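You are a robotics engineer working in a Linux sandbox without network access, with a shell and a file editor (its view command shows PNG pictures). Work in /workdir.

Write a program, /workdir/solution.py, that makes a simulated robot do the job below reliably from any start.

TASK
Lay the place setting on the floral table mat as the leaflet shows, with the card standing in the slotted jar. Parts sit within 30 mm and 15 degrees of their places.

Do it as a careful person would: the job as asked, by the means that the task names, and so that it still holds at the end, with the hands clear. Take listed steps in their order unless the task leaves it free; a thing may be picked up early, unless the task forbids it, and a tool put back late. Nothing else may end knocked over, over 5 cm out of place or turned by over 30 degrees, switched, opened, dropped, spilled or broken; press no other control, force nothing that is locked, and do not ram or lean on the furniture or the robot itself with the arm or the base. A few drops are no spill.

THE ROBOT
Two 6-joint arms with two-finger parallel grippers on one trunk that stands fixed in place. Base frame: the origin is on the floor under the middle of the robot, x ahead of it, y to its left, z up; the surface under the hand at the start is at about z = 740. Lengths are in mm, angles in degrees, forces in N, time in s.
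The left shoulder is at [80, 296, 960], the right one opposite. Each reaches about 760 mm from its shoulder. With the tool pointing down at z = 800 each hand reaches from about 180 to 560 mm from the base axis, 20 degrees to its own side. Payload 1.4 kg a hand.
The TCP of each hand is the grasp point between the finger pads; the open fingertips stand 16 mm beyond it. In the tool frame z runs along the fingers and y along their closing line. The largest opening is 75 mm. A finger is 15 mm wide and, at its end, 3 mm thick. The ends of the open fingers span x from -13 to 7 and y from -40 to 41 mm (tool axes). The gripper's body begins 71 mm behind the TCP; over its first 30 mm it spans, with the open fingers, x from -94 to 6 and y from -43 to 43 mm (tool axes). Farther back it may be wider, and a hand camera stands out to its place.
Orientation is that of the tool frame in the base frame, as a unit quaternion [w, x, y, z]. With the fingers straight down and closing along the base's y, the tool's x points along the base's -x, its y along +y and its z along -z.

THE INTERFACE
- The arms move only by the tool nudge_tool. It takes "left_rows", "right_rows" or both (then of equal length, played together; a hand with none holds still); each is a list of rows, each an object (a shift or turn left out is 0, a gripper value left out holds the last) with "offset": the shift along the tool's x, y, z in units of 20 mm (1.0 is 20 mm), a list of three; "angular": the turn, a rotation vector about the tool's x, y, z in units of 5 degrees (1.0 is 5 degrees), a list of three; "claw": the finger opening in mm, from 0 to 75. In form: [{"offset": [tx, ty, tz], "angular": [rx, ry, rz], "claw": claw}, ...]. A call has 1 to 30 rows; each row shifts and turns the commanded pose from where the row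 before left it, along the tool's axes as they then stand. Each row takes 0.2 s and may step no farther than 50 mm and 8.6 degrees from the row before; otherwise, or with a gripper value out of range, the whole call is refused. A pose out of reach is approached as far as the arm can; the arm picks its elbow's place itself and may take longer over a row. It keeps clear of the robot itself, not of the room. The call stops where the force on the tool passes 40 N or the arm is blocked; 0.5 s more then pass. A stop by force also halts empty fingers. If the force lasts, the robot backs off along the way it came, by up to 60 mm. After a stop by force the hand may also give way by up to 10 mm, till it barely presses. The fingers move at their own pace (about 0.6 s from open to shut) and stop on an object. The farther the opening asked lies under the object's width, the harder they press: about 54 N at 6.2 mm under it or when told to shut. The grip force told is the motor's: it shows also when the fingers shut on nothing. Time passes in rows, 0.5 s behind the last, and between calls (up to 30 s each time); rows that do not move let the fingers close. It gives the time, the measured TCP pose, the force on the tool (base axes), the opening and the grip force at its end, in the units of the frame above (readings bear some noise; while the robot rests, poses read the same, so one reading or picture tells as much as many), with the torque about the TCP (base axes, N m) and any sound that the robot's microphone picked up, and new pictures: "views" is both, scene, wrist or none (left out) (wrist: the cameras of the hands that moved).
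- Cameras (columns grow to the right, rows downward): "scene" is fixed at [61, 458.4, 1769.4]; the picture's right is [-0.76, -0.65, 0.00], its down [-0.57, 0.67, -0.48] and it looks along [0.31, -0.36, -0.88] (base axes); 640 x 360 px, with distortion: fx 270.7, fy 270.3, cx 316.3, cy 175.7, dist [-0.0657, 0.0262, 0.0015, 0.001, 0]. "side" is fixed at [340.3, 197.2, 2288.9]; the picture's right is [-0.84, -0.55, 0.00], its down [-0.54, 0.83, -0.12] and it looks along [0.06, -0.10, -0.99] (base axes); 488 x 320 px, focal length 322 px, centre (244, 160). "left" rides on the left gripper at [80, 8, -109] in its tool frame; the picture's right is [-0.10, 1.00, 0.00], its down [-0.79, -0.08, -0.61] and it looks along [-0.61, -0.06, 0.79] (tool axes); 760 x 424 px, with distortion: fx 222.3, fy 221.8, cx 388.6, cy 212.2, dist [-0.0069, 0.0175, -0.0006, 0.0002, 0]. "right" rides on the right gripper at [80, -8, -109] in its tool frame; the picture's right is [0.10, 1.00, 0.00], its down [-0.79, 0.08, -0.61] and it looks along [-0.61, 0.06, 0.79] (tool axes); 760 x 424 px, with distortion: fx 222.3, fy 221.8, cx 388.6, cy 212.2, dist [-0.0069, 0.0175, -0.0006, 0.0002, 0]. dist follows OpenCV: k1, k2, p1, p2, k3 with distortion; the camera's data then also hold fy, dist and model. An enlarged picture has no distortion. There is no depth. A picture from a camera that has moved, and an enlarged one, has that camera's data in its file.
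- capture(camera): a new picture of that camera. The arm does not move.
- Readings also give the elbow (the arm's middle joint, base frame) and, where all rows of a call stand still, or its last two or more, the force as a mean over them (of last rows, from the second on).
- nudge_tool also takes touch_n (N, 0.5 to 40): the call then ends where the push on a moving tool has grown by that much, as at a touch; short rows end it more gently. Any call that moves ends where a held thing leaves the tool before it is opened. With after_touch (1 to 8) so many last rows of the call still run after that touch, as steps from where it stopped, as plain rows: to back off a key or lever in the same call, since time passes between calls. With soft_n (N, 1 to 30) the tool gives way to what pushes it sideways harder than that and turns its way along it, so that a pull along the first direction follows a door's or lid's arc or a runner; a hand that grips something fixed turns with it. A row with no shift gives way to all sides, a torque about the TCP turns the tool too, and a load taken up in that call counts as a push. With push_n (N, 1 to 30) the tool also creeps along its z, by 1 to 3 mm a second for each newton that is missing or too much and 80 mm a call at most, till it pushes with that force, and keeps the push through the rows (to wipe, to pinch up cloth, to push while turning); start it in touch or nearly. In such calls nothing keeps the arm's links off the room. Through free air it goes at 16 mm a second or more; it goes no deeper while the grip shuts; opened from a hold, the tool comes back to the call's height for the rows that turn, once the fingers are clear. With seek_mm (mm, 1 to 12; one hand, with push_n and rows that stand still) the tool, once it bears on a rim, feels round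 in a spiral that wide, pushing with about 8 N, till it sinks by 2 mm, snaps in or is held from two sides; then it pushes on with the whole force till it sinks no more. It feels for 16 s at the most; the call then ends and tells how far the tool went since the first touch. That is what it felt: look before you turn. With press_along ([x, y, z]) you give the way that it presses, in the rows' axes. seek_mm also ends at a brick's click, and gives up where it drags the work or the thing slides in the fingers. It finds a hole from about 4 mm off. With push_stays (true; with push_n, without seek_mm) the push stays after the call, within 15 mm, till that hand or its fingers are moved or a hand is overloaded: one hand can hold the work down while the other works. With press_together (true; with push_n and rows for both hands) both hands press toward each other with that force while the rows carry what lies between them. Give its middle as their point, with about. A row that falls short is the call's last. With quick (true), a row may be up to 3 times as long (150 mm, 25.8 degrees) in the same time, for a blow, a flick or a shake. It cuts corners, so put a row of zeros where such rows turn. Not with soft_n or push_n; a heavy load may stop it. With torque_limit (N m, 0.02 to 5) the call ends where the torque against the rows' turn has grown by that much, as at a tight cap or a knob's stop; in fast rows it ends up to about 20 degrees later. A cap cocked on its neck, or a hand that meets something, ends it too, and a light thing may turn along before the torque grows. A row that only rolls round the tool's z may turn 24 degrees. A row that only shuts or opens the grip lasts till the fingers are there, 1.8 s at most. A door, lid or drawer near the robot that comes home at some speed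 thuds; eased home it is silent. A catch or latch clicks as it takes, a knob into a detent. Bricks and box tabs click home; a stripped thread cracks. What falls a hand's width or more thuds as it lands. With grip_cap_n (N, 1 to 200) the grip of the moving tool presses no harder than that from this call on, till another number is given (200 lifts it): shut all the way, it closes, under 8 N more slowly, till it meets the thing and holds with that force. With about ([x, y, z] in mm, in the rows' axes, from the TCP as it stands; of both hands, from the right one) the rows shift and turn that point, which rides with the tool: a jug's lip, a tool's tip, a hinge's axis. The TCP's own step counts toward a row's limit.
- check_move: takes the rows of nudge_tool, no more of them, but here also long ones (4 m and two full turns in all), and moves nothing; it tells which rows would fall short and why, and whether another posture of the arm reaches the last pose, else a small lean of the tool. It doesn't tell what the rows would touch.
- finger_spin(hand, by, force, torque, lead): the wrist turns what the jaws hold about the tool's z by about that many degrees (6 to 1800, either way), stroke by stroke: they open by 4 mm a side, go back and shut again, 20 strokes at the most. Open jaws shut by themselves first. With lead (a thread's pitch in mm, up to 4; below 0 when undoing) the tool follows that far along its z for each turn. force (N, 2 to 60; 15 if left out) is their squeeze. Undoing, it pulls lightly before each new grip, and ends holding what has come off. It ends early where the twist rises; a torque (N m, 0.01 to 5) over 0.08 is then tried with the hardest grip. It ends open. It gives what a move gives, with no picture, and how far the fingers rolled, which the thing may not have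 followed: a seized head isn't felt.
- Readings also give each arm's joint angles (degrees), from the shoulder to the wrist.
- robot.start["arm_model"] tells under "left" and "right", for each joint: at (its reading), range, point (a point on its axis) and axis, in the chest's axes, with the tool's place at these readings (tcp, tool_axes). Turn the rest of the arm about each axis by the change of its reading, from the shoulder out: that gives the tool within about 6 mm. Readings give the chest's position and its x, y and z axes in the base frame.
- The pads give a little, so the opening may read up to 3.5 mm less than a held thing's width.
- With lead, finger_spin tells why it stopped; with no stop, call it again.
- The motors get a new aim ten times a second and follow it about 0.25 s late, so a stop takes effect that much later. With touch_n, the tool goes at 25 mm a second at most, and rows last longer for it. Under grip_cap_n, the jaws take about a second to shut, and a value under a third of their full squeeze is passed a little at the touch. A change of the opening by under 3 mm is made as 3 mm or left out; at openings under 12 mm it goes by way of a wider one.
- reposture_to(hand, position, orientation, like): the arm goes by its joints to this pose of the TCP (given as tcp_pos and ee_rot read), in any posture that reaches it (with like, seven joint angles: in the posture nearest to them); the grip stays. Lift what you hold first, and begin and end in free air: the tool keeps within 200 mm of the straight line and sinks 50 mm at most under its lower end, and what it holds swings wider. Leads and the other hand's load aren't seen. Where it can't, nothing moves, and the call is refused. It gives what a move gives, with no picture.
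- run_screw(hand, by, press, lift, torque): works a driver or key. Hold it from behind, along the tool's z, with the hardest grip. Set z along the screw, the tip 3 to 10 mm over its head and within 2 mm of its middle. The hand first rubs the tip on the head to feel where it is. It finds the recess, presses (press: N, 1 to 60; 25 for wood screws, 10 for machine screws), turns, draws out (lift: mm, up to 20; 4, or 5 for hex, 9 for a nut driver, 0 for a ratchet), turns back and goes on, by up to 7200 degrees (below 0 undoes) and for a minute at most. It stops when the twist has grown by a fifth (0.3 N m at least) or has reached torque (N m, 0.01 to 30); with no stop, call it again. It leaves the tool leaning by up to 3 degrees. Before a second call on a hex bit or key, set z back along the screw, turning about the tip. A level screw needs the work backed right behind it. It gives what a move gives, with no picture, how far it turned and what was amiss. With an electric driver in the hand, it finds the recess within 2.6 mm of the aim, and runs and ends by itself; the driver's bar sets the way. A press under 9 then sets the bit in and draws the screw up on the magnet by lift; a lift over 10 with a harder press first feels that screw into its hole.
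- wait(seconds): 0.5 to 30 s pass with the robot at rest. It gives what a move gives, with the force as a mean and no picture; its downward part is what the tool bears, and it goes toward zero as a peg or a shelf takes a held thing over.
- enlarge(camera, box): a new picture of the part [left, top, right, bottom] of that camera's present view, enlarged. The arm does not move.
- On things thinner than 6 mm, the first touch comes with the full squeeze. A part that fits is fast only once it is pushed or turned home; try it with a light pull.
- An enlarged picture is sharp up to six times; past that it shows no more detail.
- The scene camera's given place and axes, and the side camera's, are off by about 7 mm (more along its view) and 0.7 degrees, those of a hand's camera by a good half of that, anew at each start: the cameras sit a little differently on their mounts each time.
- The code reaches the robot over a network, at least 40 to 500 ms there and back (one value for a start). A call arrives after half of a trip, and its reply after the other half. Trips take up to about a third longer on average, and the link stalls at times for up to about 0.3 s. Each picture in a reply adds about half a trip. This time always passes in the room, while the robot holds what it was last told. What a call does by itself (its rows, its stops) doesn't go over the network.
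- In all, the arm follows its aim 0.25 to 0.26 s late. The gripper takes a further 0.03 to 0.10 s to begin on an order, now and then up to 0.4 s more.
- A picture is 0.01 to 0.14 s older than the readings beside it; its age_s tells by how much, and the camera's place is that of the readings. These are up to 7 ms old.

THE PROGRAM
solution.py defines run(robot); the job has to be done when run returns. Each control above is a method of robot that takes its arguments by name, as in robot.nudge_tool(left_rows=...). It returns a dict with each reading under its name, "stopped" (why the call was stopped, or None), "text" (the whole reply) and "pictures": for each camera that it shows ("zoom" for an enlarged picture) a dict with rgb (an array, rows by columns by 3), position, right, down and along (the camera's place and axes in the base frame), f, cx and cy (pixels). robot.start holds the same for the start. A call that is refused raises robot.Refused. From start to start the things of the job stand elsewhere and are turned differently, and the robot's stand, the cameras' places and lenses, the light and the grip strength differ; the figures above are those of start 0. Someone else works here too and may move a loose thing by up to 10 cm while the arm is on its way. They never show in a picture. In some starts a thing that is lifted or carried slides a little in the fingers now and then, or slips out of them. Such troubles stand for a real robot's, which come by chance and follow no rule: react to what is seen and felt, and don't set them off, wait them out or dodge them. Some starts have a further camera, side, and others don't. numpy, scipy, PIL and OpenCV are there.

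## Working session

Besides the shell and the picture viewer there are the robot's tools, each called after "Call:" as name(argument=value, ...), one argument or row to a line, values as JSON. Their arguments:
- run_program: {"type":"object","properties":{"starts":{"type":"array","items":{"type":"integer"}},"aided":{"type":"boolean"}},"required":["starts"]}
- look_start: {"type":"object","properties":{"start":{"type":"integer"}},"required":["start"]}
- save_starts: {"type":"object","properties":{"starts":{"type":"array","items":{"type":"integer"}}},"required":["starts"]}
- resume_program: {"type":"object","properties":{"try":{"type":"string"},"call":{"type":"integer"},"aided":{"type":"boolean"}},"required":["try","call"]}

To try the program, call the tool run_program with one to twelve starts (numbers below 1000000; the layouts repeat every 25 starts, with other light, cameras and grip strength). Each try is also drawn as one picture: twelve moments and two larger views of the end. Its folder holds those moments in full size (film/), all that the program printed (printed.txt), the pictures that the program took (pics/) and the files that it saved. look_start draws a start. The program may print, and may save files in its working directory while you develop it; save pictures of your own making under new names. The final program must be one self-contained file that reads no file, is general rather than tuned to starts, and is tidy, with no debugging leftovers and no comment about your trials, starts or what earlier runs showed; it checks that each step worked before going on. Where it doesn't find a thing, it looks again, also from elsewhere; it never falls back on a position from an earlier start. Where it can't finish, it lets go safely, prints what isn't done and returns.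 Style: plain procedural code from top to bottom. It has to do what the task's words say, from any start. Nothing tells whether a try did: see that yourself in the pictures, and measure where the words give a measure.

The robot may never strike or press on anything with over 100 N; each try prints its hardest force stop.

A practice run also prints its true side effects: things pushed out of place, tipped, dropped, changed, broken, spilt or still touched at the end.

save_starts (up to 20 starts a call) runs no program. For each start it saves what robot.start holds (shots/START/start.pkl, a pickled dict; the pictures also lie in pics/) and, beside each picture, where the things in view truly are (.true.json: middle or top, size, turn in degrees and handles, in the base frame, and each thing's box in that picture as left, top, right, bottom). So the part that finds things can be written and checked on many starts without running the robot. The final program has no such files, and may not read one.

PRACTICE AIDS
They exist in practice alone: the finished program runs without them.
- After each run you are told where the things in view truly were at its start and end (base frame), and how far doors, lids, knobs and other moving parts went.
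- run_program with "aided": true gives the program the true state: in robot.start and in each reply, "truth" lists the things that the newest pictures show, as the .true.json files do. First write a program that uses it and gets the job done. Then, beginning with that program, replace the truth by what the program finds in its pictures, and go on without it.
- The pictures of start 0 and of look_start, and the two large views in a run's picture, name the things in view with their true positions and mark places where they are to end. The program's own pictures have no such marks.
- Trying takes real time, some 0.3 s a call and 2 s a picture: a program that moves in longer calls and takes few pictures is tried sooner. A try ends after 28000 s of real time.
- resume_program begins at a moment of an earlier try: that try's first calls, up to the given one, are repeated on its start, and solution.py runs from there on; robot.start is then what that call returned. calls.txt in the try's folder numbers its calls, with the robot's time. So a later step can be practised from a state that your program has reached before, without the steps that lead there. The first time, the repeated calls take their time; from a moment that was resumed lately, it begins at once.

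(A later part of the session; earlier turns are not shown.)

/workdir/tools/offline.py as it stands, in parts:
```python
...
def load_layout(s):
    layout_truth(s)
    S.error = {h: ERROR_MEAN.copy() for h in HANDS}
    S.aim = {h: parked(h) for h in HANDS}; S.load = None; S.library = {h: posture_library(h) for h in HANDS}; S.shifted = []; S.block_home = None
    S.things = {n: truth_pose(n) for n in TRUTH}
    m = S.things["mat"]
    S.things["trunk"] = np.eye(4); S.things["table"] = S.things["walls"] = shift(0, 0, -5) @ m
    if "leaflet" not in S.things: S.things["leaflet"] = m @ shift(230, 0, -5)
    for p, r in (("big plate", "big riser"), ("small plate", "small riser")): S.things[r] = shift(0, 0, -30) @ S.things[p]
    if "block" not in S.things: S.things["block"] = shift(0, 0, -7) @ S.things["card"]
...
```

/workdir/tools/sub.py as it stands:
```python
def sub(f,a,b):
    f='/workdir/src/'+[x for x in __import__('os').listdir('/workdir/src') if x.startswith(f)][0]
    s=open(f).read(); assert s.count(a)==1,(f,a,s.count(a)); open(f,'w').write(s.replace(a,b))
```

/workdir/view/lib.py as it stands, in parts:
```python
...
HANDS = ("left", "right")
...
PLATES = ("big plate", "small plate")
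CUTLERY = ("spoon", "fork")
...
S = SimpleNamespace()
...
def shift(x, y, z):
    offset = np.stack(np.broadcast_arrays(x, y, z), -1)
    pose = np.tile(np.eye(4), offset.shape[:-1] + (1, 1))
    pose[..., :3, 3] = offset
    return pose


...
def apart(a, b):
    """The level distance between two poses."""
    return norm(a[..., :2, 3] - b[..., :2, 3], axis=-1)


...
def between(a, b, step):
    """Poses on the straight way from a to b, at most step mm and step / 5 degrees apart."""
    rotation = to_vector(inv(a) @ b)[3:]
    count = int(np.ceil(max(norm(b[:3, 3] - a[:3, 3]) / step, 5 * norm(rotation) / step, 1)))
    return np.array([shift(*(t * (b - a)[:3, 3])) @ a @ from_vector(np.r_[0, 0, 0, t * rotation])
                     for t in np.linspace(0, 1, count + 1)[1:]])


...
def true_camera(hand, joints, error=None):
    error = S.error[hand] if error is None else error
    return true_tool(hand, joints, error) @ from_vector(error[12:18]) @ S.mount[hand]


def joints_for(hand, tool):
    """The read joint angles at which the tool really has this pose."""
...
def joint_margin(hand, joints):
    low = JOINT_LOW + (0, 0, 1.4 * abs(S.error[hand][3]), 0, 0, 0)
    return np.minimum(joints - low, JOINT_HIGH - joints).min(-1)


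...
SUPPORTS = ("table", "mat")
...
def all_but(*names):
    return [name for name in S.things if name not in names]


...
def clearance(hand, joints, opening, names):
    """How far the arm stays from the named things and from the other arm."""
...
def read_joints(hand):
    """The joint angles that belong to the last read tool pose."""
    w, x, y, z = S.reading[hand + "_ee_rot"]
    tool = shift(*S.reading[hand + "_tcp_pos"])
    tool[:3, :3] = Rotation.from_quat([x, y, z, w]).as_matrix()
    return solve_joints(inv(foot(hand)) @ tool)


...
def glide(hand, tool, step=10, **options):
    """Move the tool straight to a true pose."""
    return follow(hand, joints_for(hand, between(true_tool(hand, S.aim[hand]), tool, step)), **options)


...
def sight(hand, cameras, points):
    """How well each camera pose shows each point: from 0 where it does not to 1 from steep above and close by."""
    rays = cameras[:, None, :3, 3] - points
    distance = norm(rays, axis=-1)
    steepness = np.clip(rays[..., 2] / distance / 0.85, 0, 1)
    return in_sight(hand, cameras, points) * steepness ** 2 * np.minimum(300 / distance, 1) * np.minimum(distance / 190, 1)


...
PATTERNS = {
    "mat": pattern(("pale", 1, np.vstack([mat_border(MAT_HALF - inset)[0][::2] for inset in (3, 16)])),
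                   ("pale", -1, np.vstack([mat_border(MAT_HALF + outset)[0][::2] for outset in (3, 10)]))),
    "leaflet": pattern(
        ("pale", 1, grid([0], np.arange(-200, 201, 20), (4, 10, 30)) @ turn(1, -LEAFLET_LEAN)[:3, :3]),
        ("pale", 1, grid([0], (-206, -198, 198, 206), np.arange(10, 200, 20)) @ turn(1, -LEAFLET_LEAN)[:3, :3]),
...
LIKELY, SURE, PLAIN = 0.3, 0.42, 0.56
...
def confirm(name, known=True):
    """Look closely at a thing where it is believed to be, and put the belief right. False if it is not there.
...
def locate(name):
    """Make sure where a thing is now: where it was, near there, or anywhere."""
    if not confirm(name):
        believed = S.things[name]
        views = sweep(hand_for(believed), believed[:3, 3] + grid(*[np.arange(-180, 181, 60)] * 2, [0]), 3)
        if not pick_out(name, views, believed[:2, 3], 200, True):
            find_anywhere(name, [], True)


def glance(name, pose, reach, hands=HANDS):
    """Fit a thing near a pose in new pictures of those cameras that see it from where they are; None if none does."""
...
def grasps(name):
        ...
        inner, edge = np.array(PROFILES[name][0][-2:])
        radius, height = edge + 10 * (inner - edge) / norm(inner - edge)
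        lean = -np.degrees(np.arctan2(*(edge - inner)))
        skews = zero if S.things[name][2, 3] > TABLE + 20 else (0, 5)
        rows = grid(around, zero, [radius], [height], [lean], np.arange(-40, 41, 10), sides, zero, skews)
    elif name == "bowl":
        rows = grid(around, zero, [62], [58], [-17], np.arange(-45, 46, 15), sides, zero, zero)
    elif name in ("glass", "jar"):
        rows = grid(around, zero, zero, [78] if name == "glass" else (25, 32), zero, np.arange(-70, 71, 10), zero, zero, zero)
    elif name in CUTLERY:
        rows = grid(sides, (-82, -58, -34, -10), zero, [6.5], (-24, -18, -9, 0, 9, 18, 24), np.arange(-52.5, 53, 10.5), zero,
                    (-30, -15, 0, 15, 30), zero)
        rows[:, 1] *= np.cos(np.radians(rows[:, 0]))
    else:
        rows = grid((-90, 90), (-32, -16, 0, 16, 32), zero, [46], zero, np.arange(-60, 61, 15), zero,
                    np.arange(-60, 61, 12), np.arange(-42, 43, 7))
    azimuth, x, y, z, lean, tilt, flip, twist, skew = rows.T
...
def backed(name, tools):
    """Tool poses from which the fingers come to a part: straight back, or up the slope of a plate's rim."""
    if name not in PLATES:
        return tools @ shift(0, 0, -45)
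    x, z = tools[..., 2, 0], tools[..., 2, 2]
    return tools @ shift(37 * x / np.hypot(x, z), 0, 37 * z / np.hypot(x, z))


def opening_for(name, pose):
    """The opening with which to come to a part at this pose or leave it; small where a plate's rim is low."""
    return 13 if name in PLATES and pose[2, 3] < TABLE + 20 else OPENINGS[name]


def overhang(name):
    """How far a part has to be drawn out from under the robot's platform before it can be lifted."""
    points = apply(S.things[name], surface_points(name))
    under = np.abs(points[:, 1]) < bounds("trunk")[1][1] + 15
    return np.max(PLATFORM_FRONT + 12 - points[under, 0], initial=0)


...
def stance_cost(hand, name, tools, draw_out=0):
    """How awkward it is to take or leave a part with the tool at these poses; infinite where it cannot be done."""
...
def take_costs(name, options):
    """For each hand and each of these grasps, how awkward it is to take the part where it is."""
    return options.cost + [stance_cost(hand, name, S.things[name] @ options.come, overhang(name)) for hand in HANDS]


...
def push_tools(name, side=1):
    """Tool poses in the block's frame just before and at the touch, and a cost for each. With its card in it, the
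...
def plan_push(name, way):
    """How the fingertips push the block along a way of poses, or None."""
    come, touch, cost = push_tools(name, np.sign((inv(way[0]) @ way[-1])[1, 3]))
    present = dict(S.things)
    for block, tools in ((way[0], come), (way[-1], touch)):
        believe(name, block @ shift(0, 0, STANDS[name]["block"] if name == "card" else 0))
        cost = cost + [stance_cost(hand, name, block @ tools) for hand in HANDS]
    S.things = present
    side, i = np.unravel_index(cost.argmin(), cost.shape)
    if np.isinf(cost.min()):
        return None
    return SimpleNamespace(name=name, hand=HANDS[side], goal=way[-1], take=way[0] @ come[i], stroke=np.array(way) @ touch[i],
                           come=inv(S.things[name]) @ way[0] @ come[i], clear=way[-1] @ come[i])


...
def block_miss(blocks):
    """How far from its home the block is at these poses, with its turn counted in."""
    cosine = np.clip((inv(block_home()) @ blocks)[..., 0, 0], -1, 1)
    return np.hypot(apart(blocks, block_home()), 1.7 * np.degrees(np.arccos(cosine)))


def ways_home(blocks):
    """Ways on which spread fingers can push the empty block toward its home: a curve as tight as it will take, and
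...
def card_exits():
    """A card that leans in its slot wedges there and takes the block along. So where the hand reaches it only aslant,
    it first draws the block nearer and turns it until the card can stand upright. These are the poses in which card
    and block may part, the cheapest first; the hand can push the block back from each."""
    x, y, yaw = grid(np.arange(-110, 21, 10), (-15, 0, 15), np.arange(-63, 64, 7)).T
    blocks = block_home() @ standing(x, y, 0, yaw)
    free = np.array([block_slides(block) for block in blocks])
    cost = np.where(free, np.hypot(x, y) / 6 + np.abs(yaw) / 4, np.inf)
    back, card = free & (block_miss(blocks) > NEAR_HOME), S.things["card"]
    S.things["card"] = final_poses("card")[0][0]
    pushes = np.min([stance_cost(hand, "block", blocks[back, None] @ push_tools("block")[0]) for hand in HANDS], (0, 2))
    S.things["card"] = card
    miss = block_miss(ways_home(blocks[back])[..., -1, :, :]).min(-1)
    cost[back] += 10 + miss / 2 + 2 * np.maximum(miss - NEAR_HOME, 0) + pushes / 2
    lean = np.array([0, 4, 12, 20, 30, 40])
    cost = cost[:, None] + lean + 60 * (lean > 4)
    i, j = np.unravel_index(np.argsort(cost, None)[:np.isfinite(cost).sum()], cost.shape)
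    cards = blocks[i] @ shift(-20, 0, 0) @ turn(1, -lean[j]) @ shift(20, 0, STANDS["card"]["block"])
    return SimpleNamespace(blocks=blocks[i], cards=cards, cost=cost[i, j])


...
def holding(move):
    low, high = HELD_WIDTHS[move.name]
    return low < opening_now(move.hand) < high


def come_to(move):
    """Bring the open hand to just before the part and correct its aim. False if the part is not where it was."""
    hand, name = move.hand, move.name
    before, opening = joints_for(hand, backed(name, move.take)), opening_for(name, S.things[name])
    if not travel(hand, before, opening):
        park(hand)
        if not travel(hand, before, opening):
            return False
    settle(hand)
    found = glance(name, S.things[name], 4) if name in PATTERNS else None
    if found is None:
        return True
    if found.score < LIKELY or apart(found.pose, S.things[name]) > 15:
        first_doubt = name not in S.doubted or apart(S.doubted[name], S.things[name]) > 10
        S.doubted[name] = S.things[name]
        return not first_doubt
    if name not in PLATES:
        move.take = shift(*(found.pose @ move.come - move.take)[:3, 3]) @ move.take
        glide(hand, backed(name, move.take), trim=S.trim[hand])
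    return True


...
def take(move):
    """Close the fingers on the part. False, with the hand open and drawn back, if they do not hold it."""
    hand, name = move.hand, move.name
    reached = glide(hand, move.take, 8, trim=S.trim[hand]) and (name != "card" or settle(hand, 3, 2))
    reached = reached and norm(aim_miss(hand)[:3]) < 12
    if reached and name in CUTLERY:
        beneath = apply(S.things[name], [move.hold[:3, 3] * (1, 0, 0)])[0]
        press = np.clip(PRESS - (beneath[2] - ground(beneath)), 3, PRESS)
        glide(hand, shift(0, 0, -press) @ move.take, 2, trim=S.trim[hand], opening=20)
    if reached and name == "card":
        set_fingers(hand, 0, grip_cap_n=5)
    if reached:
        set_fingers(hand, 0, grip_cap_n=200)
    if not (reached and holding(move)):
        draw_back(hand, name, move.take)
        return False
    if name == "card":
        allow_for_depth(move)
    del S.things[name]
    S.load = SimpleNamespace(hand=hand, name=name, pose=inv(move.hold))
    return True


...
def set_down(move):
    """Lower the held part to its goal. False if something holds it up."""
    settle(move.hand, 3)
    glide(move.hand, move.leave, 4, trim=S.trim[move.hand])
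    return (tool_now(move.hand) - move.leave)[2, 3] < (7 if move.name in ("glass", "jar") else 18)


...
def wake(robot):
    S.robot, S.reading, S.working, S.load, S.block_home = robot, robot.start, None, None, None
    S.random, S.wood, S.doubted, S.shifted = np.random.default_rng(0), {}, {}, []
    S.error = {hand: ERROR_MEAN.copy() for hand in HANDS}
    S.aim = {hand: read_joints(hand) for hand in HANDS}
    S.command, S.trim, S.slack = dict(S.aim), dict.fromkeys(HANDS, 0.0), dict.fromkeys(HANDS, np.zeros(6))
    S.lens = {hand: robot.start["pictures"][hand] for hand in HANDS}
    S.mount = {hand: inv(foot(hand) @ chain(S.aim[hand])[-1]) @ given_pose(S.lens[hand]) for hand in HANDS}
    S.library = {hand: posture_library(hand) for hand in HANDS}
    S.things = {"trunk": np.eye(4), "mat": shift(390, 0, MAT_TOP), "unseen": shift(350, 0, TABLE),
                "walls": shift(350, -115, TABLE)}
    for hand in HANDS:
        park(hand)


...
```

```bash
cd /workdir; grep -v '^#' runs/030_start72/log.txt | grep -v "^search" | cut -c1-210 | sed -n 1,80p
```

```text
gauge [ 3.9 -3.8  0.   0.   0.   0.2]
plan_move @56 big plate   r c   4 last q[ 53  70  78 -34 -44  75]->[ -6  47 124  -4 -68  14] mis0 lean0 at[  21. -122.   15.] out13 (1s)
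glance @60 big plate 0.65 seen0.9 moved[1. 2.] [300 378 770   0] err[-4  6  0] (0s)
take @62 big plate True width 3.4 (0s)
glance @73 mat 0.79 seen0.5 moved[ 0. -2.] [420 -55 745   0] err[ 0 -2  0] yaw0 (0s)
lay @73 big plate DONE off [ 3. -6.  0. -0.] (5s)
plan_move @77 small plate l c   4 last q[-62  73  65 -28  26 -82]->[-18  49 114 -18  58 -39] mis0 lean0 at[ 0. 94. 14.] out0 (2s)
glance @82 small plate 0.80 seen1.0 moved[-1.  1.] [ 292 -424  770    0] err[-4  4  0] (0s)
take @84 small plate True width 4.2 (0s)
glance @96 mat 0.70 seen0.4 moved[ 0. -4.] [420 -56 745   0] err[ 0 -4  0] yaw-0 (0s)
lay @96 small plate DONE off [ 3. -4.  0. -0.] (7s)
plan_move @101 bowl        r c   2 last q[-18  40  96  26  -7  67]->[ 21  27 114  25 -13  46] mis0 lean0 at[-61. -11.  58.] out0 (8s)
glance @105 bowl 0.73 seen0.9 moved[4. 1.] [ 582 -368  740    0] err[2 1 0] (0s)
take @108 bowl True width 3.6 (0s)
glance @118 mat 0.93 seen0.6 moved[ 1. -0.] [421 -53 745   1] err[1 0 0] yaw0 (0s)
lay @118 bowl DONE off [ 3. -2.  0. -0.] (13s)
plan_move @123 spoon       l c  38 via [349. 147.   0.] q[ 5 61 59 55  0 95]->[-27  33 116  26   1 -30] mis0 lean0 at[-10.   0.  16.] out0 (19s)
glance @125 spoon 0.78 seen0.9 moved[-2.  3.] [568 380 758 -93] err[-4  9  0] yaw0 (0s)
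take @129 spoon True width 11.7 (0s)
plan_move @138 spoon       r c   7 last q[54 68 48 53 -6 57]->[  7  32 119  26  -9  10] mis0 lean0 at[-10.  -2.  18.] out0 (7s)
glance @144 spoon 0.58 seen1.0 moved[3. 3.] [353 147 745   3] err[-1  3  0] yaw3 (1s)
take @148 spoon True width 11.9 (0s)
glance @158 mat 1.02 seen0.6 moved[-2.  1.] [418 -52 745   0] err[-2  1  0] yaw0 (0s)
lay @158 spoon DONE off [-3.  2.  0. -1.] (56s)
plan_move @164 fork NONE (77s)
glance @171 card 0.80 seen0.6 moved[0. 8.] [678 314 747 -32] err[0 8 0] yaw-0 (0s)
push_block @179 left goal [657. 278. -35.] dir [ 0.7  0.2 -0.7] (4s)
make_room @179 fork True (9s)
plan_move @184 fork        l c  77 via [449. 397.  90.] q[  3  75  48   5  -1 -39]->[  -5   30  133   -8  -44 -101] mis0 lean0 at[-47.   6.  20.] out0 (59s)
glance @189 fork none (0s)
take @192 fork False width 30.0 (0s)
plan_move @197 fork        l c  79 via [449. 397.  90.] q[  3  73  50   3   0 -38]->[  -5   30  133   -8  -44 -101] mis0 lean0 at[-47.   6.  20.] out0 (13s)
glance @200 fork none (0s)
take @205 fork False width 30.0 (0s)
plan_move @210 fork NONE (12s)
glance @220 card 0.67 seen0.7 moved[ 1. -1.] [682 274 747 -28] err[2 5 0] yaw1 tilt3 (0s)
push_block @228 left goal [653. 222. -27.] dir [ 0.7 -0.  -0.7] (5s)
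make_room @228 fork True (16s)
plan_move @233 fork        l c  72 via [449. 247. -30.] q[  0  73  46  16  -1 -47]->[ 16  28 132   7  39  32] mis0 lean0 at[-91.   6.  20.] out0 (12s)
glance @236 fork 0.49 seen0.7 moved[ 4. -2.] [797 324 740  37] err[4 9 0] yaw1 (0s)
take @240 fork False width 30.1 (0s)
plan_move @245 fork        l c  72 via [449. 247. -30.] q[  0  72  48  15  -2 -47]->[ 16  28 132   7  39  32] mis0 lean0 at[-91.   6.  20.] out0 (14s)
glance @248 fork 0.47 seen0.7 moved[ 5. -2.] [795 323 740  38] err[3 8 0] yaw2 (0s)
take @252 fork False width 30.1 (0s)
plan_move @257 fork        l c  73 via [399. 297.  60.] q[ -6  75  43  19 -21 -42]->[-33  23 141   5 -42 -98] mis0 lean0 at[-93.   2.  18.] out0 (11s)
glance @263 fork none (1s)
take @266 fork True width 11.2 (0s)
plan_move @276 fork        l c   2 last q[  5  34 116  25   1 -60]->[-28  37 108  30   1 -32] mis0 lean0 at[-10.   0.  16.] out0 (20s)
glance @279 fork 0.80 seen1.0 moved[-3. -2.] [398 295 740  60] err[-6  3  0] yaw-0 (1s)
take @283 fork True width 11.6 (0s)
glance @293 mat 0.59 seen0.3 moved[-4.  1.] [416 -51 745   1] err[-4  1  0] yaw0 (0s)
lay @293 fork DONE off [0. 1. 0. 0.] (326s)
plan_move @299 glass       r c   8 last q[-24  60  57  22 -15 -16]->[  2  37  96  20 -33 -47] mis0 lean0 at[ 0.  0. 78.] out0 (5s)
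glance @304 glass 0.43 seen0.4 moved[-3.  0.] [ 636 -519  740    0] err[-5  0  0] (0s)
take @307 glass True width 59.4 (0s)
glance @317 mat 0.96 seen0.6 moved[-0. -1.] [420 -54 745   0] err[ 0 -1  0] yaw-0 (0s)
lay @317 glass DONE off [ 2.  3.  0. 60.] (11s)
plan_move @322 jar         l c   2 last q[ -3  66  52  57   1 -96]->[-16  63  56  56   1 -90] mis0 lean0 at[ 0.  0. 25.] out0 (2s)
glance @328 jar 0.91 seen1.0 moved[-3. -0.] [577 233 740  19] err[-4  6  0] yaw2 (0s)
take @331 jar True width 44.5 (0s)
glance @341 mat none (0s)
lay @341 jar DONE off [-1.  2.  0. -2.] (9s)
glance @350 card 0.73 seen0.6 moved[ 0. -3.] [664 216 747 -29] err[-3  3  0] yaw0 tilt2 (0s)
push_block @358 left goal [703. 292. -28.] dir [ 0.3  0.3 -0.9] (4s)
plan_move @358 card        l c 164 last q[ 7 66 63  7 54 65]->[-11  51  79  28  60  67] mis52 lean21 at[  0. -32.  46.] out0 (13s)
make_room @358 card False (0s)
glance @361 card none (0s)
take @364 card True width 1.0 (0s)
glance @368 jar 0.68 seen0.8 moved[-1. -6.] [538 113 745   6] err[-4 -1  0] yaw7 (0s)
slot_card @376 True (1s)
glance @390 block 0.18 seen0.4 moved[ 5. -1.] [647 310 740  20] err[4 4 0] yaw0 (0s)
come_to @390 FAILED (0s)
push_block @390 left goal [703. 310. -23.] dir [ 0.7 -0.  -0.7] (0s)
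glance @400 block none (0s)
push_block @404 left goal [702. 309. -23.] dir [ 0.7  0.  -0.7] (1s)
glance @408 mat none (0s)
lay @408 card DONE off [-2. -5. -1. 12.] (36s)
out_of_place @428 [] (17s)
cpu 572.938034995
block believed [709.5 316.4 740.    0.    0.  -23.6] home [674.4 308.3 740.    0.    0.  -35.3]
```

```bash
cd /workdir; grep -E '^#(18[5-9]|19[0-4]|20[0-6]|23[4-9]|24[0-1]|25[0-3]|26[0-7]) ' runs/030_start72/log.txt | cut -c1-220; grep "^search.*fork" runs/030_start72/log.txt | cut -c1-160; cat runs/030_start72/printed.txt | head -20
```

```text
#185 t674 l n16 [707.9 314.1 791.8] miss [0.8 0.3 2. ] q [  3.  60.  69.  -3.  -1. -38.] F [0.8, 0.8, 0.0] op 30.0 0.0   
#186 t675 l n2 [705.2 313.8 786. ] miss [-1.9 -0.  -3.8] q [  3.  61.  69.  -2.  -1. -39.] F [-4.9, -0.5, 0.4] op 30.0 0.1   
#187 t676 l n2 [707.9 314.2 791.2] miss [0.8 0.4 1.4] q [  3.  61.  68.  -1.  -1. -39.] F [0.0, 0.6, -0.4] op 30.0 0.0   
#188 t678 l n2 [707.7 313.4 788.6] miss [ 0.6 -0.5 -1.2] q [  3.  61.  69.  -3.  -1. -39.] F [4.5, 0.0, -1.3] op 30.0 0.1   
#189 enlarge {'camera': 'left', 'box': [222, 50, 519, 215]}
#190 t680 l n6 [744.3 317.4 771.1] miss [ 4.3  0.6 11.9] q [  3.  74.  47.   5.  -1. -39.] F [-6.4, -0.4, 3.0] op 30.0 0.0   
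#191 t681 l n1 [741.4 317.  767.1] miss [1.3 0.2 7.9] q [  3.  74.  47.   5.  -1. -39.] F [-6.2, 0.3, 0.9] op 30.0 0.1   
#192 t683 l n7 [707.2 312.7 787.7] miss [ 0.1 -1.1 -2.1] q [  3.  61.  68.  -2.  -1. -39.] F [2.7, 0.4, -0.2] op 30.0 0.1   
#193 t689 l n23 [749.  293.4 936.6] miss [-0.3 -0.1 -3. ] q [ -6.  51.  72. -11.  -8.  94.] F [-0.6, 0.4, -2.1] op 30.0 0.0   
#194 enlarge {'camera': 'left', 'box': [0, 24, 438, 269]}
#200 enlarge {'camera': 'left', 'box': [222, 48, 522, 215]}
#201 t724 l n6 [740.  314.9 769.6] miss [ 3.   0.2 10.4] q [  3.  72.  51.   2.  -0. -38.] F [-7.7, -1.3, 4.0] op 29.9 0.0   
#202 t726 l n4 [745.  314.9 770.3] miss [ 8.   0.2 19.1] q [  3.  73.  50.   2.  -0. -38.] F [-4.5, 0.3, 4.5] op 19.9 0.0   
#203 t727 l n1 [745.9 315.  771.2] miss [ 8.9  0.3 20. ] q [  3.  73.  50.   2.  -0. -38.] F [-1.3, -0.2, 0.4] op 0.0 39.2 {'grip_cap_n': 200}  
#204 t728 l n1 [747.7 315.  770.5] miss [10.7  0.3 19.3] q [  3.  74.  49.   1.  -0. -38.] F [1.5, 0.4, 3.2] op 29.9 0.1   
#205 t730 l n8 [702.1 311.8 787. ] miss [-2.  -0.3 -2.8] q [  3.  60.  70.  -2.  -0. -38.] F [2.9, 0.6, 0.2] op 30.0 0.1   
#206 t737 l n25 [796.  304.1 959.2] miss [-0.8  0.1  5.9] q [ -1.  59.  54.  -1.   6. 112.] F [-1.7, 0.1, 0.7] op 30.0 0.1   
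#234 t855 l n14 [685.  274.3 793. ] miss [-1.8 -0.1 -2. ] q [  0.  60.  64.  12.  -1. -46.] F [1.5, -0.6, -0.5] op 30.1 0.0   
#235 t856 l n2 [686.  274.5 793.8] miss [-0.7  0.1 -1.1] q [ -0.  60.  64.  11.  -1. -47.] F [0.2, 0.1, 0.1] op 30.1 0.0   
#236 enlarge {'camera': 'left', 'box': [260, 110, 497, 243]}
#237 t858 l n1 [691.5 271.9 798.9] miss [-0.3  0.1  4. ] q [ -0.  60.  62.  12.  -2. -47.] F [-5.9, 0.7, -0.5] op 30.1 0.1   
#238 t860 l n6 [729.4 273.7 791.2] miss [ 9.4  0.3 31.3] q [ -0.  74.  39.  20.  -1. -47.] F [-8.4, 0.5, 5.4] op 30.1 0.0   
#239 t861 l n1 [719.4 274.  769.2] miss [-0.5  0.7  9.4] q [ -0.  75.  40.  20.  -1. -47.] F [-7.7, -0.2, 0.8] op 30.1 0.1   
#240 t863 l n7 [693.9 271.4 798.6] miss [ 2.  -0.4  3.7] q [ -0.  61.  62.  12.  -2. -47.] F [3.8, -0.3, -1.7] op 30.1 0.1   
#241 t870 l n26 [795.8 303.4 953.7] miss [-1.  -0.6  0.5] q [ -1.  59.  55.  -2.   6. 112.] F [-1.1, -0.7, -0.5] op 30.1 0.0   
#250 t910 l n6 [723.2 272.3 779.1] miss [ 4.4  0.2 19.2] q [ -0.  73.  43.  18.  -2. -48.] F [-7.4, 0.0, 3.7] op 30.1 0.1   
#251 t911 l n1 [717.8 272.2 768.6] miss [-1.1  0.1  8.8] q [ -0.  74.  43.  18.  -2. -48.] F [-7.7, -1.6, 1.9] op 30.1 0.1   
#252 t913 l n7 [690.4 270.6 797.2] miss [-0.3  0.3  2.3] q [ -1.  61.  62.  13.  -2. -47.] F [3.3, -0.2, -0.4] op 30.1 0.1   
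#253 t920 l n25 [746.4 294.  940.8] miss [-2.9  0.5  1.2] q [ -6.  50.  74. -11.  -8.  94.] F [0.4, 0.4, 0.0] op 30.1 0.1   
#260 t953 l n2 [683.2 254.2 788.3] miss [-1.  -0.8 -2.8] q [ -8.  62.  62.  14. -22. -44.] F [0.4, 0.2, 0.7] op 30.1 0.0   
#261 t954 l n2 [682.7 254.8 790.1] miss [-1.6 -0.1 -1.1] q [ -8.  62.  61.  14. -22. -44.] F [-5.0, 1.2, 0.2] op 30.1 0.0   
#262 t956 l n2 [684.9 254.4 792.2] miss [ 0.7 -0.5  1.1] q [ -8.  62.  61.  14. -22. -44.] F [-0.3, 0.7, 0.1] op 30.1 0.1   
#263 enlarge {'camera': 'left', 'box': [301, 125, 460, 214]}
#264 t958 l n6 [713.5 265.9 766.8] miss [ 2.  -2.6  8.8] q [ -6.  73.  45.  18. -21. -42.] F [-7.1, -0.9, 1.5] op 30.1 0.0   
#265 t960 l n4 [717.3 266.1 765.8] miss [ 5.8 -2.5 15.7] q [ -6.  74.  43.  18. -21. -42.] F [0.4, 0.9, 4.2] op 20.1 0.7   
#266 t961 l n1 [719.9 266.3 765.7] miss [ 8.4 -2.2 15.6] q [ -6.  74.  44.  16. -21. -42.] F [-1.6, 0.6, 3.2] op 11.2 50.0 {'grip_cap_n': 200}  
#267 t968 l n30 [374.4 211.8 848.1] miss [23.5 -6.1 64.8] q [-30.   9. 130.  27. -39. -93.] F [1.3, -0.1, -0.3] op 11.1 49.9   
search @48 fork v10 0.72 seen1.0 [778 330 740  31] err[-7  5  0] yaw2 next[0.43, 0.32] (7s)
search @52 fork v2 0.78 seen1.0 [785 328 740  30] err[0 4 0] yaw1 next[0.45, 0.35] (4s)
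search @164 fork v2 0.49 seen1.0 [784 335 740  30] err[-1 11  0] yaw0 next[0.32] (5s)
search @184 fork v2 0.50 seen1.0 [784 335 740  30] err[-1 11  0] yaw0 next[0.48, 0.29] (6s)
search @197 fork v2 0.48 seen1.0 [781 332 740  29] err[-4  8  0] yaw-0 next[0.29] (4s)
search @210 fork v2 0.50 seen1.0 [790 325 740  37] err[-2 10  0] yaw1 next[0.28, 0.15] (5s)
search @233 fork v2 0.58 seen1.0 [792 325 740  37] err[ 0 10  0] yaw0 next[0.3] (5s)
search @245 fork v2 0.47 seen1.0 [790 325 740  37] err[-2 10  0] yaw1 next[0.27, 0.2] (6s)
search @257 fork v2 0.49 seen1.0 [788 322 740  36] err[-4  7  0] yaw0 next[0.29] (4s)
search @276 fork v2 0.57 seen1.0 [401 297 740  61] err[-3  5  0] yaw0 next[0.42, 0.32] (6s)
search @292 fork v2 0.53 seen1.0 [372 128 745   1] err[-5  4  0] yaw0 next[0.37, 0.29] (10s)
The place setting is laid.
```

```bash
cd /workdir; grep -v '^#' runs/030_start24/log.txt | grep -v "^search" | grep -n spoon | cut -c1-210; grep -v '^#' runs/030_start70/log.txt | grep glass | cut -c1-200
```

```text
17:plan_move @98 spoon       l c  43 via [444. 298.  60.] q[ 7 70 52 21  0 -4]->[-18  35 119  16 -42 -79] mis0 lean0 at[-44.   0.  17.] out0 (13s)
18:glance @100 spoon 0.00 seen0.7 moved[-0.  0.] [716 377 744   5] err[-49  48   4] yaw-0 (0s)
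20:plan_move @108 spoon       l c  49 via [444. 298.  60.] q[ 2 67 60 12 -3 -7]->[-26  35 118  24 -42 -90] mis0 lean0 at[-92.   0.  17.] out0 (12s)
21:glance @110 spoon 0.43 seen0.4 moved[ 2. -2.] [769 328 740   4] err[ 4 -1  0] yaw-1 (0s)
22:take @114 spoon True width 11.3 (0s)
23:plan_move @123 spoon       l c  14 last q[-21  38 127   2 -30  94]->[-72  74  49  39 -27 105] mis0 lean0 at[-17.   2.  18.] out0 (8s)
24:glance @126 spoon 0.80 seen1.0 moved[ 2. -3.] [442 293 740  60] err[ 3 -1  0] yaw0 (0s)
25:take @131 spoon False width 30.3 (0s)
26:plan_move @135 spoon       l c  14 last q[-22  39 127   3 -31  94]->[-72  74  49  39 -27 105] mis0 lean0 at[-17.   2.  18.] out0 (8s)
27:glance @139 spoon 0.80 seen1.0 moved[2. 0.] [442 293 740  60] err[ 3 -1  0] yaw0 (0s)
28:take @143 spoon True width 11.7 (0s)
30:plan_move @151 spoon       l c  15 last q[-22  37 131  -2 -29  99]->[-72  74  49  39 -27 105] mis0 lean0 at[-17.   2.  18.] out0 (8s)
31:glance @153 spoon 0.80 seen1.0 moved[ 1. -1.] [440 288 740  56] err[ 3 -2  0] yaw-0 (0s)
32:take @157 spoon True width 11.6 (0s)
34:lay @169 spoon DONE off [ 5. -1.  0. -1.] (111s)
search @63 glass v10 0.69 seen0.9 [ 510 -455  740    0] err[ 1 -2  0] next[] (1s)
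search @253 glass v2 0.69 seen1.0 [ 511 -453  740    0] err[1 0 0] next[] (1s)
plan_move @253 glass       r c   2 last q[-13  53  66  60   2 -85]->[ 29  50  70  59   1 -82] mis0 lean0 at[ 0.  0. 78.] out0 (20s)
glance @258 glass 0.73 seen1.0 moved[-0.  3.] [ 511 -450  740    0] err[1 3 0] (0s)
take @261 glass True width 58.3 (0s)
search @276 glass v2 0.65 seen1.0 [ 501 -472  740    0] err[1 0 0] next[] (1s)
plan_move @276 glass       r c   2 last q[-27  50  70  58   2  92]->[18 48 73 58  1 87] mis0 lean0 at[ 0.  0. 78.] out0 (17s)
glance @278 glass 0.67 seen1.0 moved[-1. -2.] [ 501 -474  740    0] err[ 0 -2  0] (0s)
take @281 glass True width 59.2 (0s)
search @290 glass v2 0.66 seen1.0 [ 483 -117  745   50] err[1 0 0] next[] (1s)
lay @291 glass DONE off [-1.  1.  0. 50.] (46s)
```

```bash
cd /workdir; grep -E '^#(12[4-9]|13[0-1]|13[6-9]|14[0-7]|15[2-8]) ' runs/030_start24/log.txt | cut -c1-260; grep -E '^#(26[0-9]|27[0-2]) ' runs/030_start70/log.txt | cut -c1-220
```

```text
#124 t446 l n30 [413.7 263.9 855.6] miss [ 0.4 -0.4 60.2] q [-25.  19. 125.  25. -31.  90.] F [0.7, -0.7, 0.6] op 30.3 0.0   
#125 t448 l n6 [413.6 264.1 796. ] miss [ 0.3 -0.2  0.6] q [-25.  30. 128.  12. -31.  90.] F [-0.3, 0.0, 0.5] op 30.3 0.0   
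#126 enlarge {'camera': 'left', 'box': [96, 0, 657, 313]}
#127 t450 l n1 [414.  262.4 794.7] miss [-1.3  0.7 -0.7] q [-25.  30. 128.  12. -31.  89.] F [-0.1, 0.6, 0.9] op 30.3 0.0   
#128 t452 l n6 [428.3 275.5 762. ] miss [-3.8 -3.6  4.5] q [-22.  38. 127.   4. -31.  93.] F [0.8, -0.3, -0.2] op 30.3 0.1  stopped in row 6 (left hand): the force on the tool passed its limit at 40 N (the readings are from after the stop); the commanded pose 
#129 reposture_to {'hand': 'left', 'position': [426.4, 282.59999999999997, 758.9999999999999], 'like': [22.3, 37.7, 0.0, 126.6, 4.4, 120.7, -92.8], 'orientation': [-0.07398664661531996, 0.7958563608891196, 0.536903097735499, 0.26995127819103304]}
#130 t454 l n1 [428.3 275.4 761.9] miss [ 0.  -0.1 -0.1] q [-22.  38. 127.   4. -31.  93.] F [0.1, 0.2, 0.1] op 30.3 0.1   
#131 t457 l n6 [413.7 260.9 793.9] miss [-1.5 -0.8 -1.6] q [-26.  31. 128.  13. -31.  89.] F [-0.2, 1.0, -1.2] op 30.3 0.1   
#136 t482 l n11 [414.  262.4 793.9] miss [ 0.2  0.9 -1.5] q [-25.  30. 128.  11. -31.  89.] F [0.6, -0.3, 0.2] op 30.3 0.0   
#137 t483 l n2 [411.7 261.6 794.2] miss [-2.1  0.1 -1.2] q [-26.  30. 128.  13. -31.  89.] F [0.8, 1.2, -1.0] op 30.3 0.1   
#138 t485 l n2 [414.9 260.7 795.8] miss [ 1.1 -0.8  0.4] q [-26.  30. 127.  13. -31.  89.] F [0.9, -0.6, -0.7] op 30.3 0.0   
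#139 enlarge {'camera': 'left', 'box': [95, 0, 656, 313]}
#140 t487 l n1 [416.7 261.1 796.1] miss [ 1.4 -0.7  0.7] q [-25.  30. 127.  13. -31.  89.] F [-3.3, 0.6, 1.8] op 30.3 0.1   
#141 t489 l n6 [431.8 276.6 761.7] miss [-0.4 -2.7  4.1] q [-22.  38. 126.   4. -31.  93.] F [-3.6, -1.3, 3.5] op 30.3 0.4   
#142 t491 l n4 [433.7 277.  760.6] miss [ 1.5 -2.3 11.1] q [-22.  39. 126.   3. -32.  94.] F [-2.3, -1.9, 6.2] op 20.4 0.9   
#143 t492 l n1 [435.8 277.8 760.1] miss [ 3.6 -1.5 10.6] q [-22.  39. 126.   2. -32.  94.] F [-2.1, -0.3, 5.1] op 11.7 58.4 {'grip_cap_n': 200}  
#144 t496 l n30 [429.9 278.1 877.1] miss [ 83.8 508.3  89.6] q [-22.  18. 122.  28. -31.  94.] F [0.1, 0.2, -2.0] op 0.0 41.0  stopped in row 14 (left hand): the held thing left the tool; the commanded pose is now the measured one 
#145 reposture_to {'hand': 'left', 'position': [430.4227359665021, 286.1316705520373, 875.6808865552554], 'like': [21.6, 17.7, 0.0, 121.9, 28.2, 120.8, -94.1], 'orientation': [-0.07279092995398521, 0.7957974136429238, 0.5338817105247847, 0.2763661993131524]}
#146 t498 l n1 [430.8 278.3 877.4] miss [0.8 0.1 0.2] q [-22.  18. 122.  28. -31.  94.] F [0.4, -0.7, -0.5] op 30.0 0.0   
#147 t501 l n7 [412.1 261.1 914.2] miss [-0.9  0.5 -0.8] q [-26.  12. 119.  39. -31.  90.] F [1.5, 1.0, -0.7] op 30.0 0.0   
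#152 t528 l n11 [409.1 261.5 795. ] miss [-0.3  1.  -0.4] q [-25.  28. 133.   7. -30.  94.] F [0.2, -0.1, 0.8] op 30.0 0.1   
#153 enlarge {'camera': 'left', 'box': [97, 0, 660, 314]}
#154 t530 l n1 [408.8 260.3 793.3] miss [-1.9  1.2 -2.1] q [-26.  28. 132.   8. -30.  94.] F [-0.8, 1.3, 0.3] op 30.0 0.0   
#155 t532 l n6 [426.4 273.9 761.5] miss [-2.4 -1.3  4. ] q [-22.  36. 130.  -1. -30.  98.] F [-3.8, -3.5, 5.5] op 30.2 0.5   
#156 t534 l n4 [429.4 274.5 760.3] miss [ 0.5 -0.7 10.8] q [-22.  37. 130.  -2. -31.  99.] F [-6.5, -3.5, 9.7] op 20.2 0.1   
#157 t536 l n1 [430.9 274.6 760.6] miss [ 2.  -0.6 11.1] q [-22.  38. 130.  -2. -31.  99.] F [-3.0, -0.4, 6.9] op 11.6 59.1 {'grip_cap_n': 200}  
#158 t543 l n30 [384.8  23.2 894.1] miss [ 38.7 253.4 106.5] q [-56.  27. 103.  39. -31.  91.] F [-1.8, 2.7, -1.8] op 11.7 58.7   
#260 t911 r n6 [ 508.7 -450.6  820.2] miss [-1.1 -0.9  2.2] q [-13.  52.  67.  60.   2. -85.] F [4.3, -0.7, 0.3] op 75.0 0.0   
#261 t913 r n1 [ 509.2 -449.8  819.5] miss [-0.5 -0.1  1.5] q [-13.  52.  66.  60.   2. -85.] F [0.0, -1.2, 0.2] op 58.3 54.8 {'grip_cap_n': 200}  
#262 t920 r n29 [ 481.8 -122.5  854.3] miss [-0.8 -3.8  6.4] q [ 29.  47.  68.  64.   1. -82.] F [0.4, 0.0, 0.1] op 59.5 54.7   
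#263 t921 r n2 [ 481.4 -121.9  853.7] miss [-1.2 -3.2  5.8] q [ 29.  47.  68.  64.   1. -82.] F [0.1, -1.5, 1.0] op 59.5 55.3   
#264 t922 r n2 [ 482.3 -120.9  853.5] miss [-0.3 -2.2  5.5] q [ 29.  48.  66.  65.   1. -82.] F [-1.4, -2.5, 2.7] op 59.5 55.2   
#265 t924 r n2 [ 482.2 -120.8  853.1] miss [-0.4 -2.1  5.1] q [ 29.  48.  67.  65.   1. -82.] F [1.0, -0.5, 6.0] op 59.5 55.0   
#266 t925 r n2 [ 482.2 -120.9  852.6] miss [-0.4 -2.2  4.6] q [ 29.  48.  67.  65.   1. -82.] F [1.2, -0.2, 7.1] op 59.5 55.2   
#267 t927 r n7 [ 481.1 -120.6  851.1] miss [-2.4 -2.4 28.2] q [ 30.  47.  69.  63.   2. -82.] F [-1.5, -1.1, 14.1] op 59.5 55.1   
#268 t934 r n28 [ 511.5 -453.6  848.6] miss [ 1.9 -0.7  5.7] q [-13.  51.  61.  66.   2. -85.] F [-1.2, 0.4, -1.2] op 59.5 55.3   
#269 t936 r n7 [ 509.9 -451.8  847.1] miss [ 0.3 -2.1 29.2] q [-13.  50.  65.  63.   3. -85.] F [1.1, 0.2, 8.8] op 59.5 54.6   
#270 t938 r n3 [ 510.  -452.1  847. ] miss [ 0.2 -2.2 28.7] q [-13.  50.  65.  63.   3. -85.] F [0.2, 0.5, 10.1] op 59.5 54.5   
#271 t940 r n1 [ 509.5 -451.5  848.5] miss [-0.2 -1.6 30.2] q [-13.  49.  65.  63.   3. -85.] F [0.3, -1.1, 0.6] op 75.0 0.0   
#272 t942 r n7 [ 507.9 -448.6  863.6] miss [-1.1  1.1  0.3] q [-13.  50.  60.  69.   2. -85.] F [0.2, 0.2, -1.4] op 75.0 0.1   
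```

```bash
cd /workdir; cp -r src src_bak2; cat > /tmp/e1.py <<'EOF'
exec(open('/workdir/tools/sub.py').read())
sub('60', '''    for block, tools in ((way[0], come), (way[-1], touch)):
        believe''', '''    for block, tools in [(way[0], come)] + [(block, touch) for a, b in zip(way, way[1:]) for block in between(a, b, 30)]:
        believe''')
sub('60', '''    pushes = np.min([stance_cost(hand, "block", blocks[back, None] @ push_tools("block")[0]) for hand in HANDS], (0, 2))
    S.things["card"] = card
    miss = block_miss(ways_home(blocks[back])[..., -1, :, :]).min(-1)
    cost[back] +=''', '''    ways = ways_home(blocks[back])
    ways = ways[np.arange(len(ways)), block_miss(ways[:, :, -1]).argmin(-1)]
    come, touch, _ = push_tools("block")
    tools = np.concatenate([ways[:, :1, None] @ come, ways[:, [2, 4, 5], None] @ touch], 1)[:, :, ::2]
    pushes = np.min([stance_cost(hand, "block", tools).max(1) for hand in HANDS], (0, 2))
    S.things["card"], miss = card, block_miss(ways[:, -1])
    cost[back] +=''')
sub('60', '[78] if name == "glass"', '[68] if name == "glass"')
sub('60', '''    """For each hand and each of these grasps, how awkward it is to take the part where it is."""
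    return options.cost + [stance_cost(hand, name, S.things[name] @ options.come, overhang(name)) for hand in HANDS]
''', '''    """For each hand and each of these grasps, how awkward it is to take the part where it is. A grasp like one that
    has missed costs more."""
    tools = S.things[name] @ options.come
    repeats = sum(norm((tools - missed) * (60, 60, 60, 1), axis=(1, 2)) < 25 for missed in S.missed)
    return options.cost + 12 * repeats + [stance_cost(hand, name, tools, overhang(name)) for hand in HANDS]
''')
sub('85', "S.random, S.wood, S.doubted, S.shifted = np.random.default_rng(0), {}, {}, []", "S.random, S.wood, S.doubted, S.shifted, S.missed = np.random.default_rng(0), {}, {}, [], []")
sub('70', '''def come_to(move):''', '''def opening_to_take(move):
    """The opening with which to come to the part; for cutlery as wide as there is room for."""
    joints = joints_for(move.hand, np.array([move.take, backed(move.name, move.take)]))
    for opening in (48, 39) if move.name in CUTLERY else ():
        if (clearance(move.hand, joints, opening, all_but(move.name, *SUPPORTS)).min() > 7
                and clearance(move.hand, joints, opening, SUPPORTS).min() > -4):
            return opening
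    return opening_for(move.name, S.things[move.name])


def come_to(move):''')
sub('70', "before, opening = joints_for(hand, backed(name, move.take)), opening_for(name, S.things[name])", "before, opening = joints_for(hand, backed(name, move.take)), opening_to_take(move)")
sub('70', '''    found = glance(name, S.things[name], 4) if name in PATTERNS else None
    if found is None:
        return True
    if found.score < LIKELY or apart(found.pose, S.things[name]) > 15:
''', '''    found = glance(name, S.things[name], 4) if name != "block" else None
    if found is None:
        return True
    # One camera tells only how far the part lies off its line of sight.
    offset, ray = (found.pose @ move.come - move.take)[:3, 3], (move.take - true_camera(hand, read_joints(hand)))[:3, 3]
    offset -= ray * (ray @ offset) / (ray @ ray)
    if found.score < LIKELY or norm(offset) > 15:
''')
sub('70', '''    if name not in PLATES:
        move.take = shift(*(found.pose @ move.come - move.take)[:3, 3]) @ move.take
        glide''', '''    corrected = shift(*offset * (1, 1, 0)) @ move.take
    if name not in PLATES and joint_margin(hand, joints_for(hand, corrected)) > -2:
        move.take = corrected
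        glide''')
sub('70', "reached = glide(hand, move.take, 8, trim=S.trim[hand])", "reached = glide(hand, move.take, 4, trim=S.trim[hand])")
sub('70', '''    if not (reached and holding(move)):
        draw_back''', '''    if not (reached and holding(move)):
        S.missed.append(move.take)
        draw_back''')
sub('70', '''    """Lower the held part to its goal. False if something holds it up."""''', '''    """Lower the held part to its goal. False if it stops higher than a slide in the fingers would explain."""''')
sub('70', '< (7 if move.name in ("glass", "jar") else 18)', '< (35 if move.name == "glass" else 18)')
sub('55', '''    if not confirm(name):
        believed = S.things[name]
        views = sweep''', '''    if name in CUTLERY and apart(S.things[name], S.things["rest"]) < 160:
        confirm("rest")
    if not confirm(name):
        believed = S.things[name]
        views = sweep''')
EOF
python3 /tmp/e1.py; sed -i 's/S.shifted = \[\]; S.block_home = None/S.shifted = []; S.missed = []; S.block_home = None/' tools/offline.py; cat /tmp/d5.py; time python3 /tmp/d5.py 17 22 23 1 6 24 19 2>&1 | cut -c1-250
```

```text
exec(open('/workdir/tools/offline.py').read())
for s in map(int,sys.argv[1:]):
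  for e3 in (0,-6.5):
    load_layout(s); S.error['left'][3]=e3
    if 'leaflet' not in TRUTH: S.things['leaflet']=shift(0,-40,0)@S.things['leaflet']
    for n in PLACES:
        if n!='card': S.things[n]=place_of(n)
    t=time.time(); m=plan_move('card',*final_poses('card'),1)
    if m:
        E=m.lift[0]@inv(m.hold); lean=np.degrees(np.arccos(E[2,2])); B=inv(S.things['block'])@m.block
        print(s,e3,describe(m)[12:],'exit',to_vector(B)[[0,1,5]].round(),lean.round(),round(time.time()-t),flush=True)
    else: print(s,e3,None)
17 0 l c 112 last q[-5 72 43 24 26 46]->[-10  42  89  39  45  76] mis50 lean14 at[  0. -32.  46.] exit [-110.  -15.   28.] 0.0 17
17 -6.5 l c 193 last q[-2 74 51  6 36 46]->[-5 50 81 46 60 80] mis52 lean21 at[  0. -32.  46.] exit [-10.  -0.  14.] 40.0 12
22 0 l c 168 last q[  3  72  39  49   4 -79]->[ -19   63   46   71    0 -109] mis32 lean21 at[ -0. -32.  46.] exit [-10. -15.   7.] 20.0 12
22 -6.5 l c 222 last q[ 5 68 52 29 33 64]->[-12  63  50  62  44  73] mis63 lean21 at[  0. -16.  46.] exit [-30. -15.  42.] 20.0 8
23 0 l c 119 last q[-1 74 49  4 36 40]->[-9 54 74 36 59 72] mis50 lean14 at[-0. 32. 46.] exit [-70.   0.  28.] 0.0 12
23 -6.5 l c 166 last q[-2 80 41  6 30 48]->[-9 62 59 51 59 73] mis55 lean28 at[-0. 32. 46.] exit [-110.    0.   28.] 0.0 9
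1 0 l c  99 last q[-2 74 45 23 53 62]->[-9 54 74 37 59 73] mis39 lean14 at[  0. -16.  46.] exit [-40. -15.  35.] 4.0 14
1 -6.5 l c 163 last q[-5 71 56  7 40 50]->[-8 62 59 52 59 74] mis52 lean21 at[  0. -16.  46.] exit [-90.  15.  35.] 4.0 8
6 0 l c  78 last q[11 64 57 29 38 67]->[ 1 44 86 51 45 91] mis28 lean14 at[ 0.  0. 46.] exit [-40.   0.  14.] 4.0 18
6 -6.5 l c  96 last q[ 7 67 53 28 29 52]->[-1 49 76 60 45 88] mis39 lean14 at[  0. -16.  46.] exit [-70.   0.  21.] 4.0 13
24 0 l c  58 last q[-1 68 52 22 29 51]->[-9 53 69 49 45 77] mis18 lean14 at[-0. 16. 46.] exit [-10.  -0.  14.] 4.0 11
24 -6.5 l c  86 last q[ 4 73 49 17 44 49]->[-3 64 54 63 60 84] mis18 lean14 at[-0. 32. 46.] exit [-10.  15.  14.] 4.0 8
19 0 l c  78 last q[  10   70   51   39   27 -102]->[ -1  46  89  45  30 -91] mis28 lean14 at[ 0.  0. 46.] exit [-50.   0.  21.] 0.0 19
19 -6.5 l c  94 last q[ 2 68 51 31 32 55]->[-7 48 78 53 45 79] mis39 lean14 at[  0. -16.  46.] exit [-70. -15.  28.] 0.0 16
real	3m3.753s
user	3m0.749s
sys	0m2.791s
```

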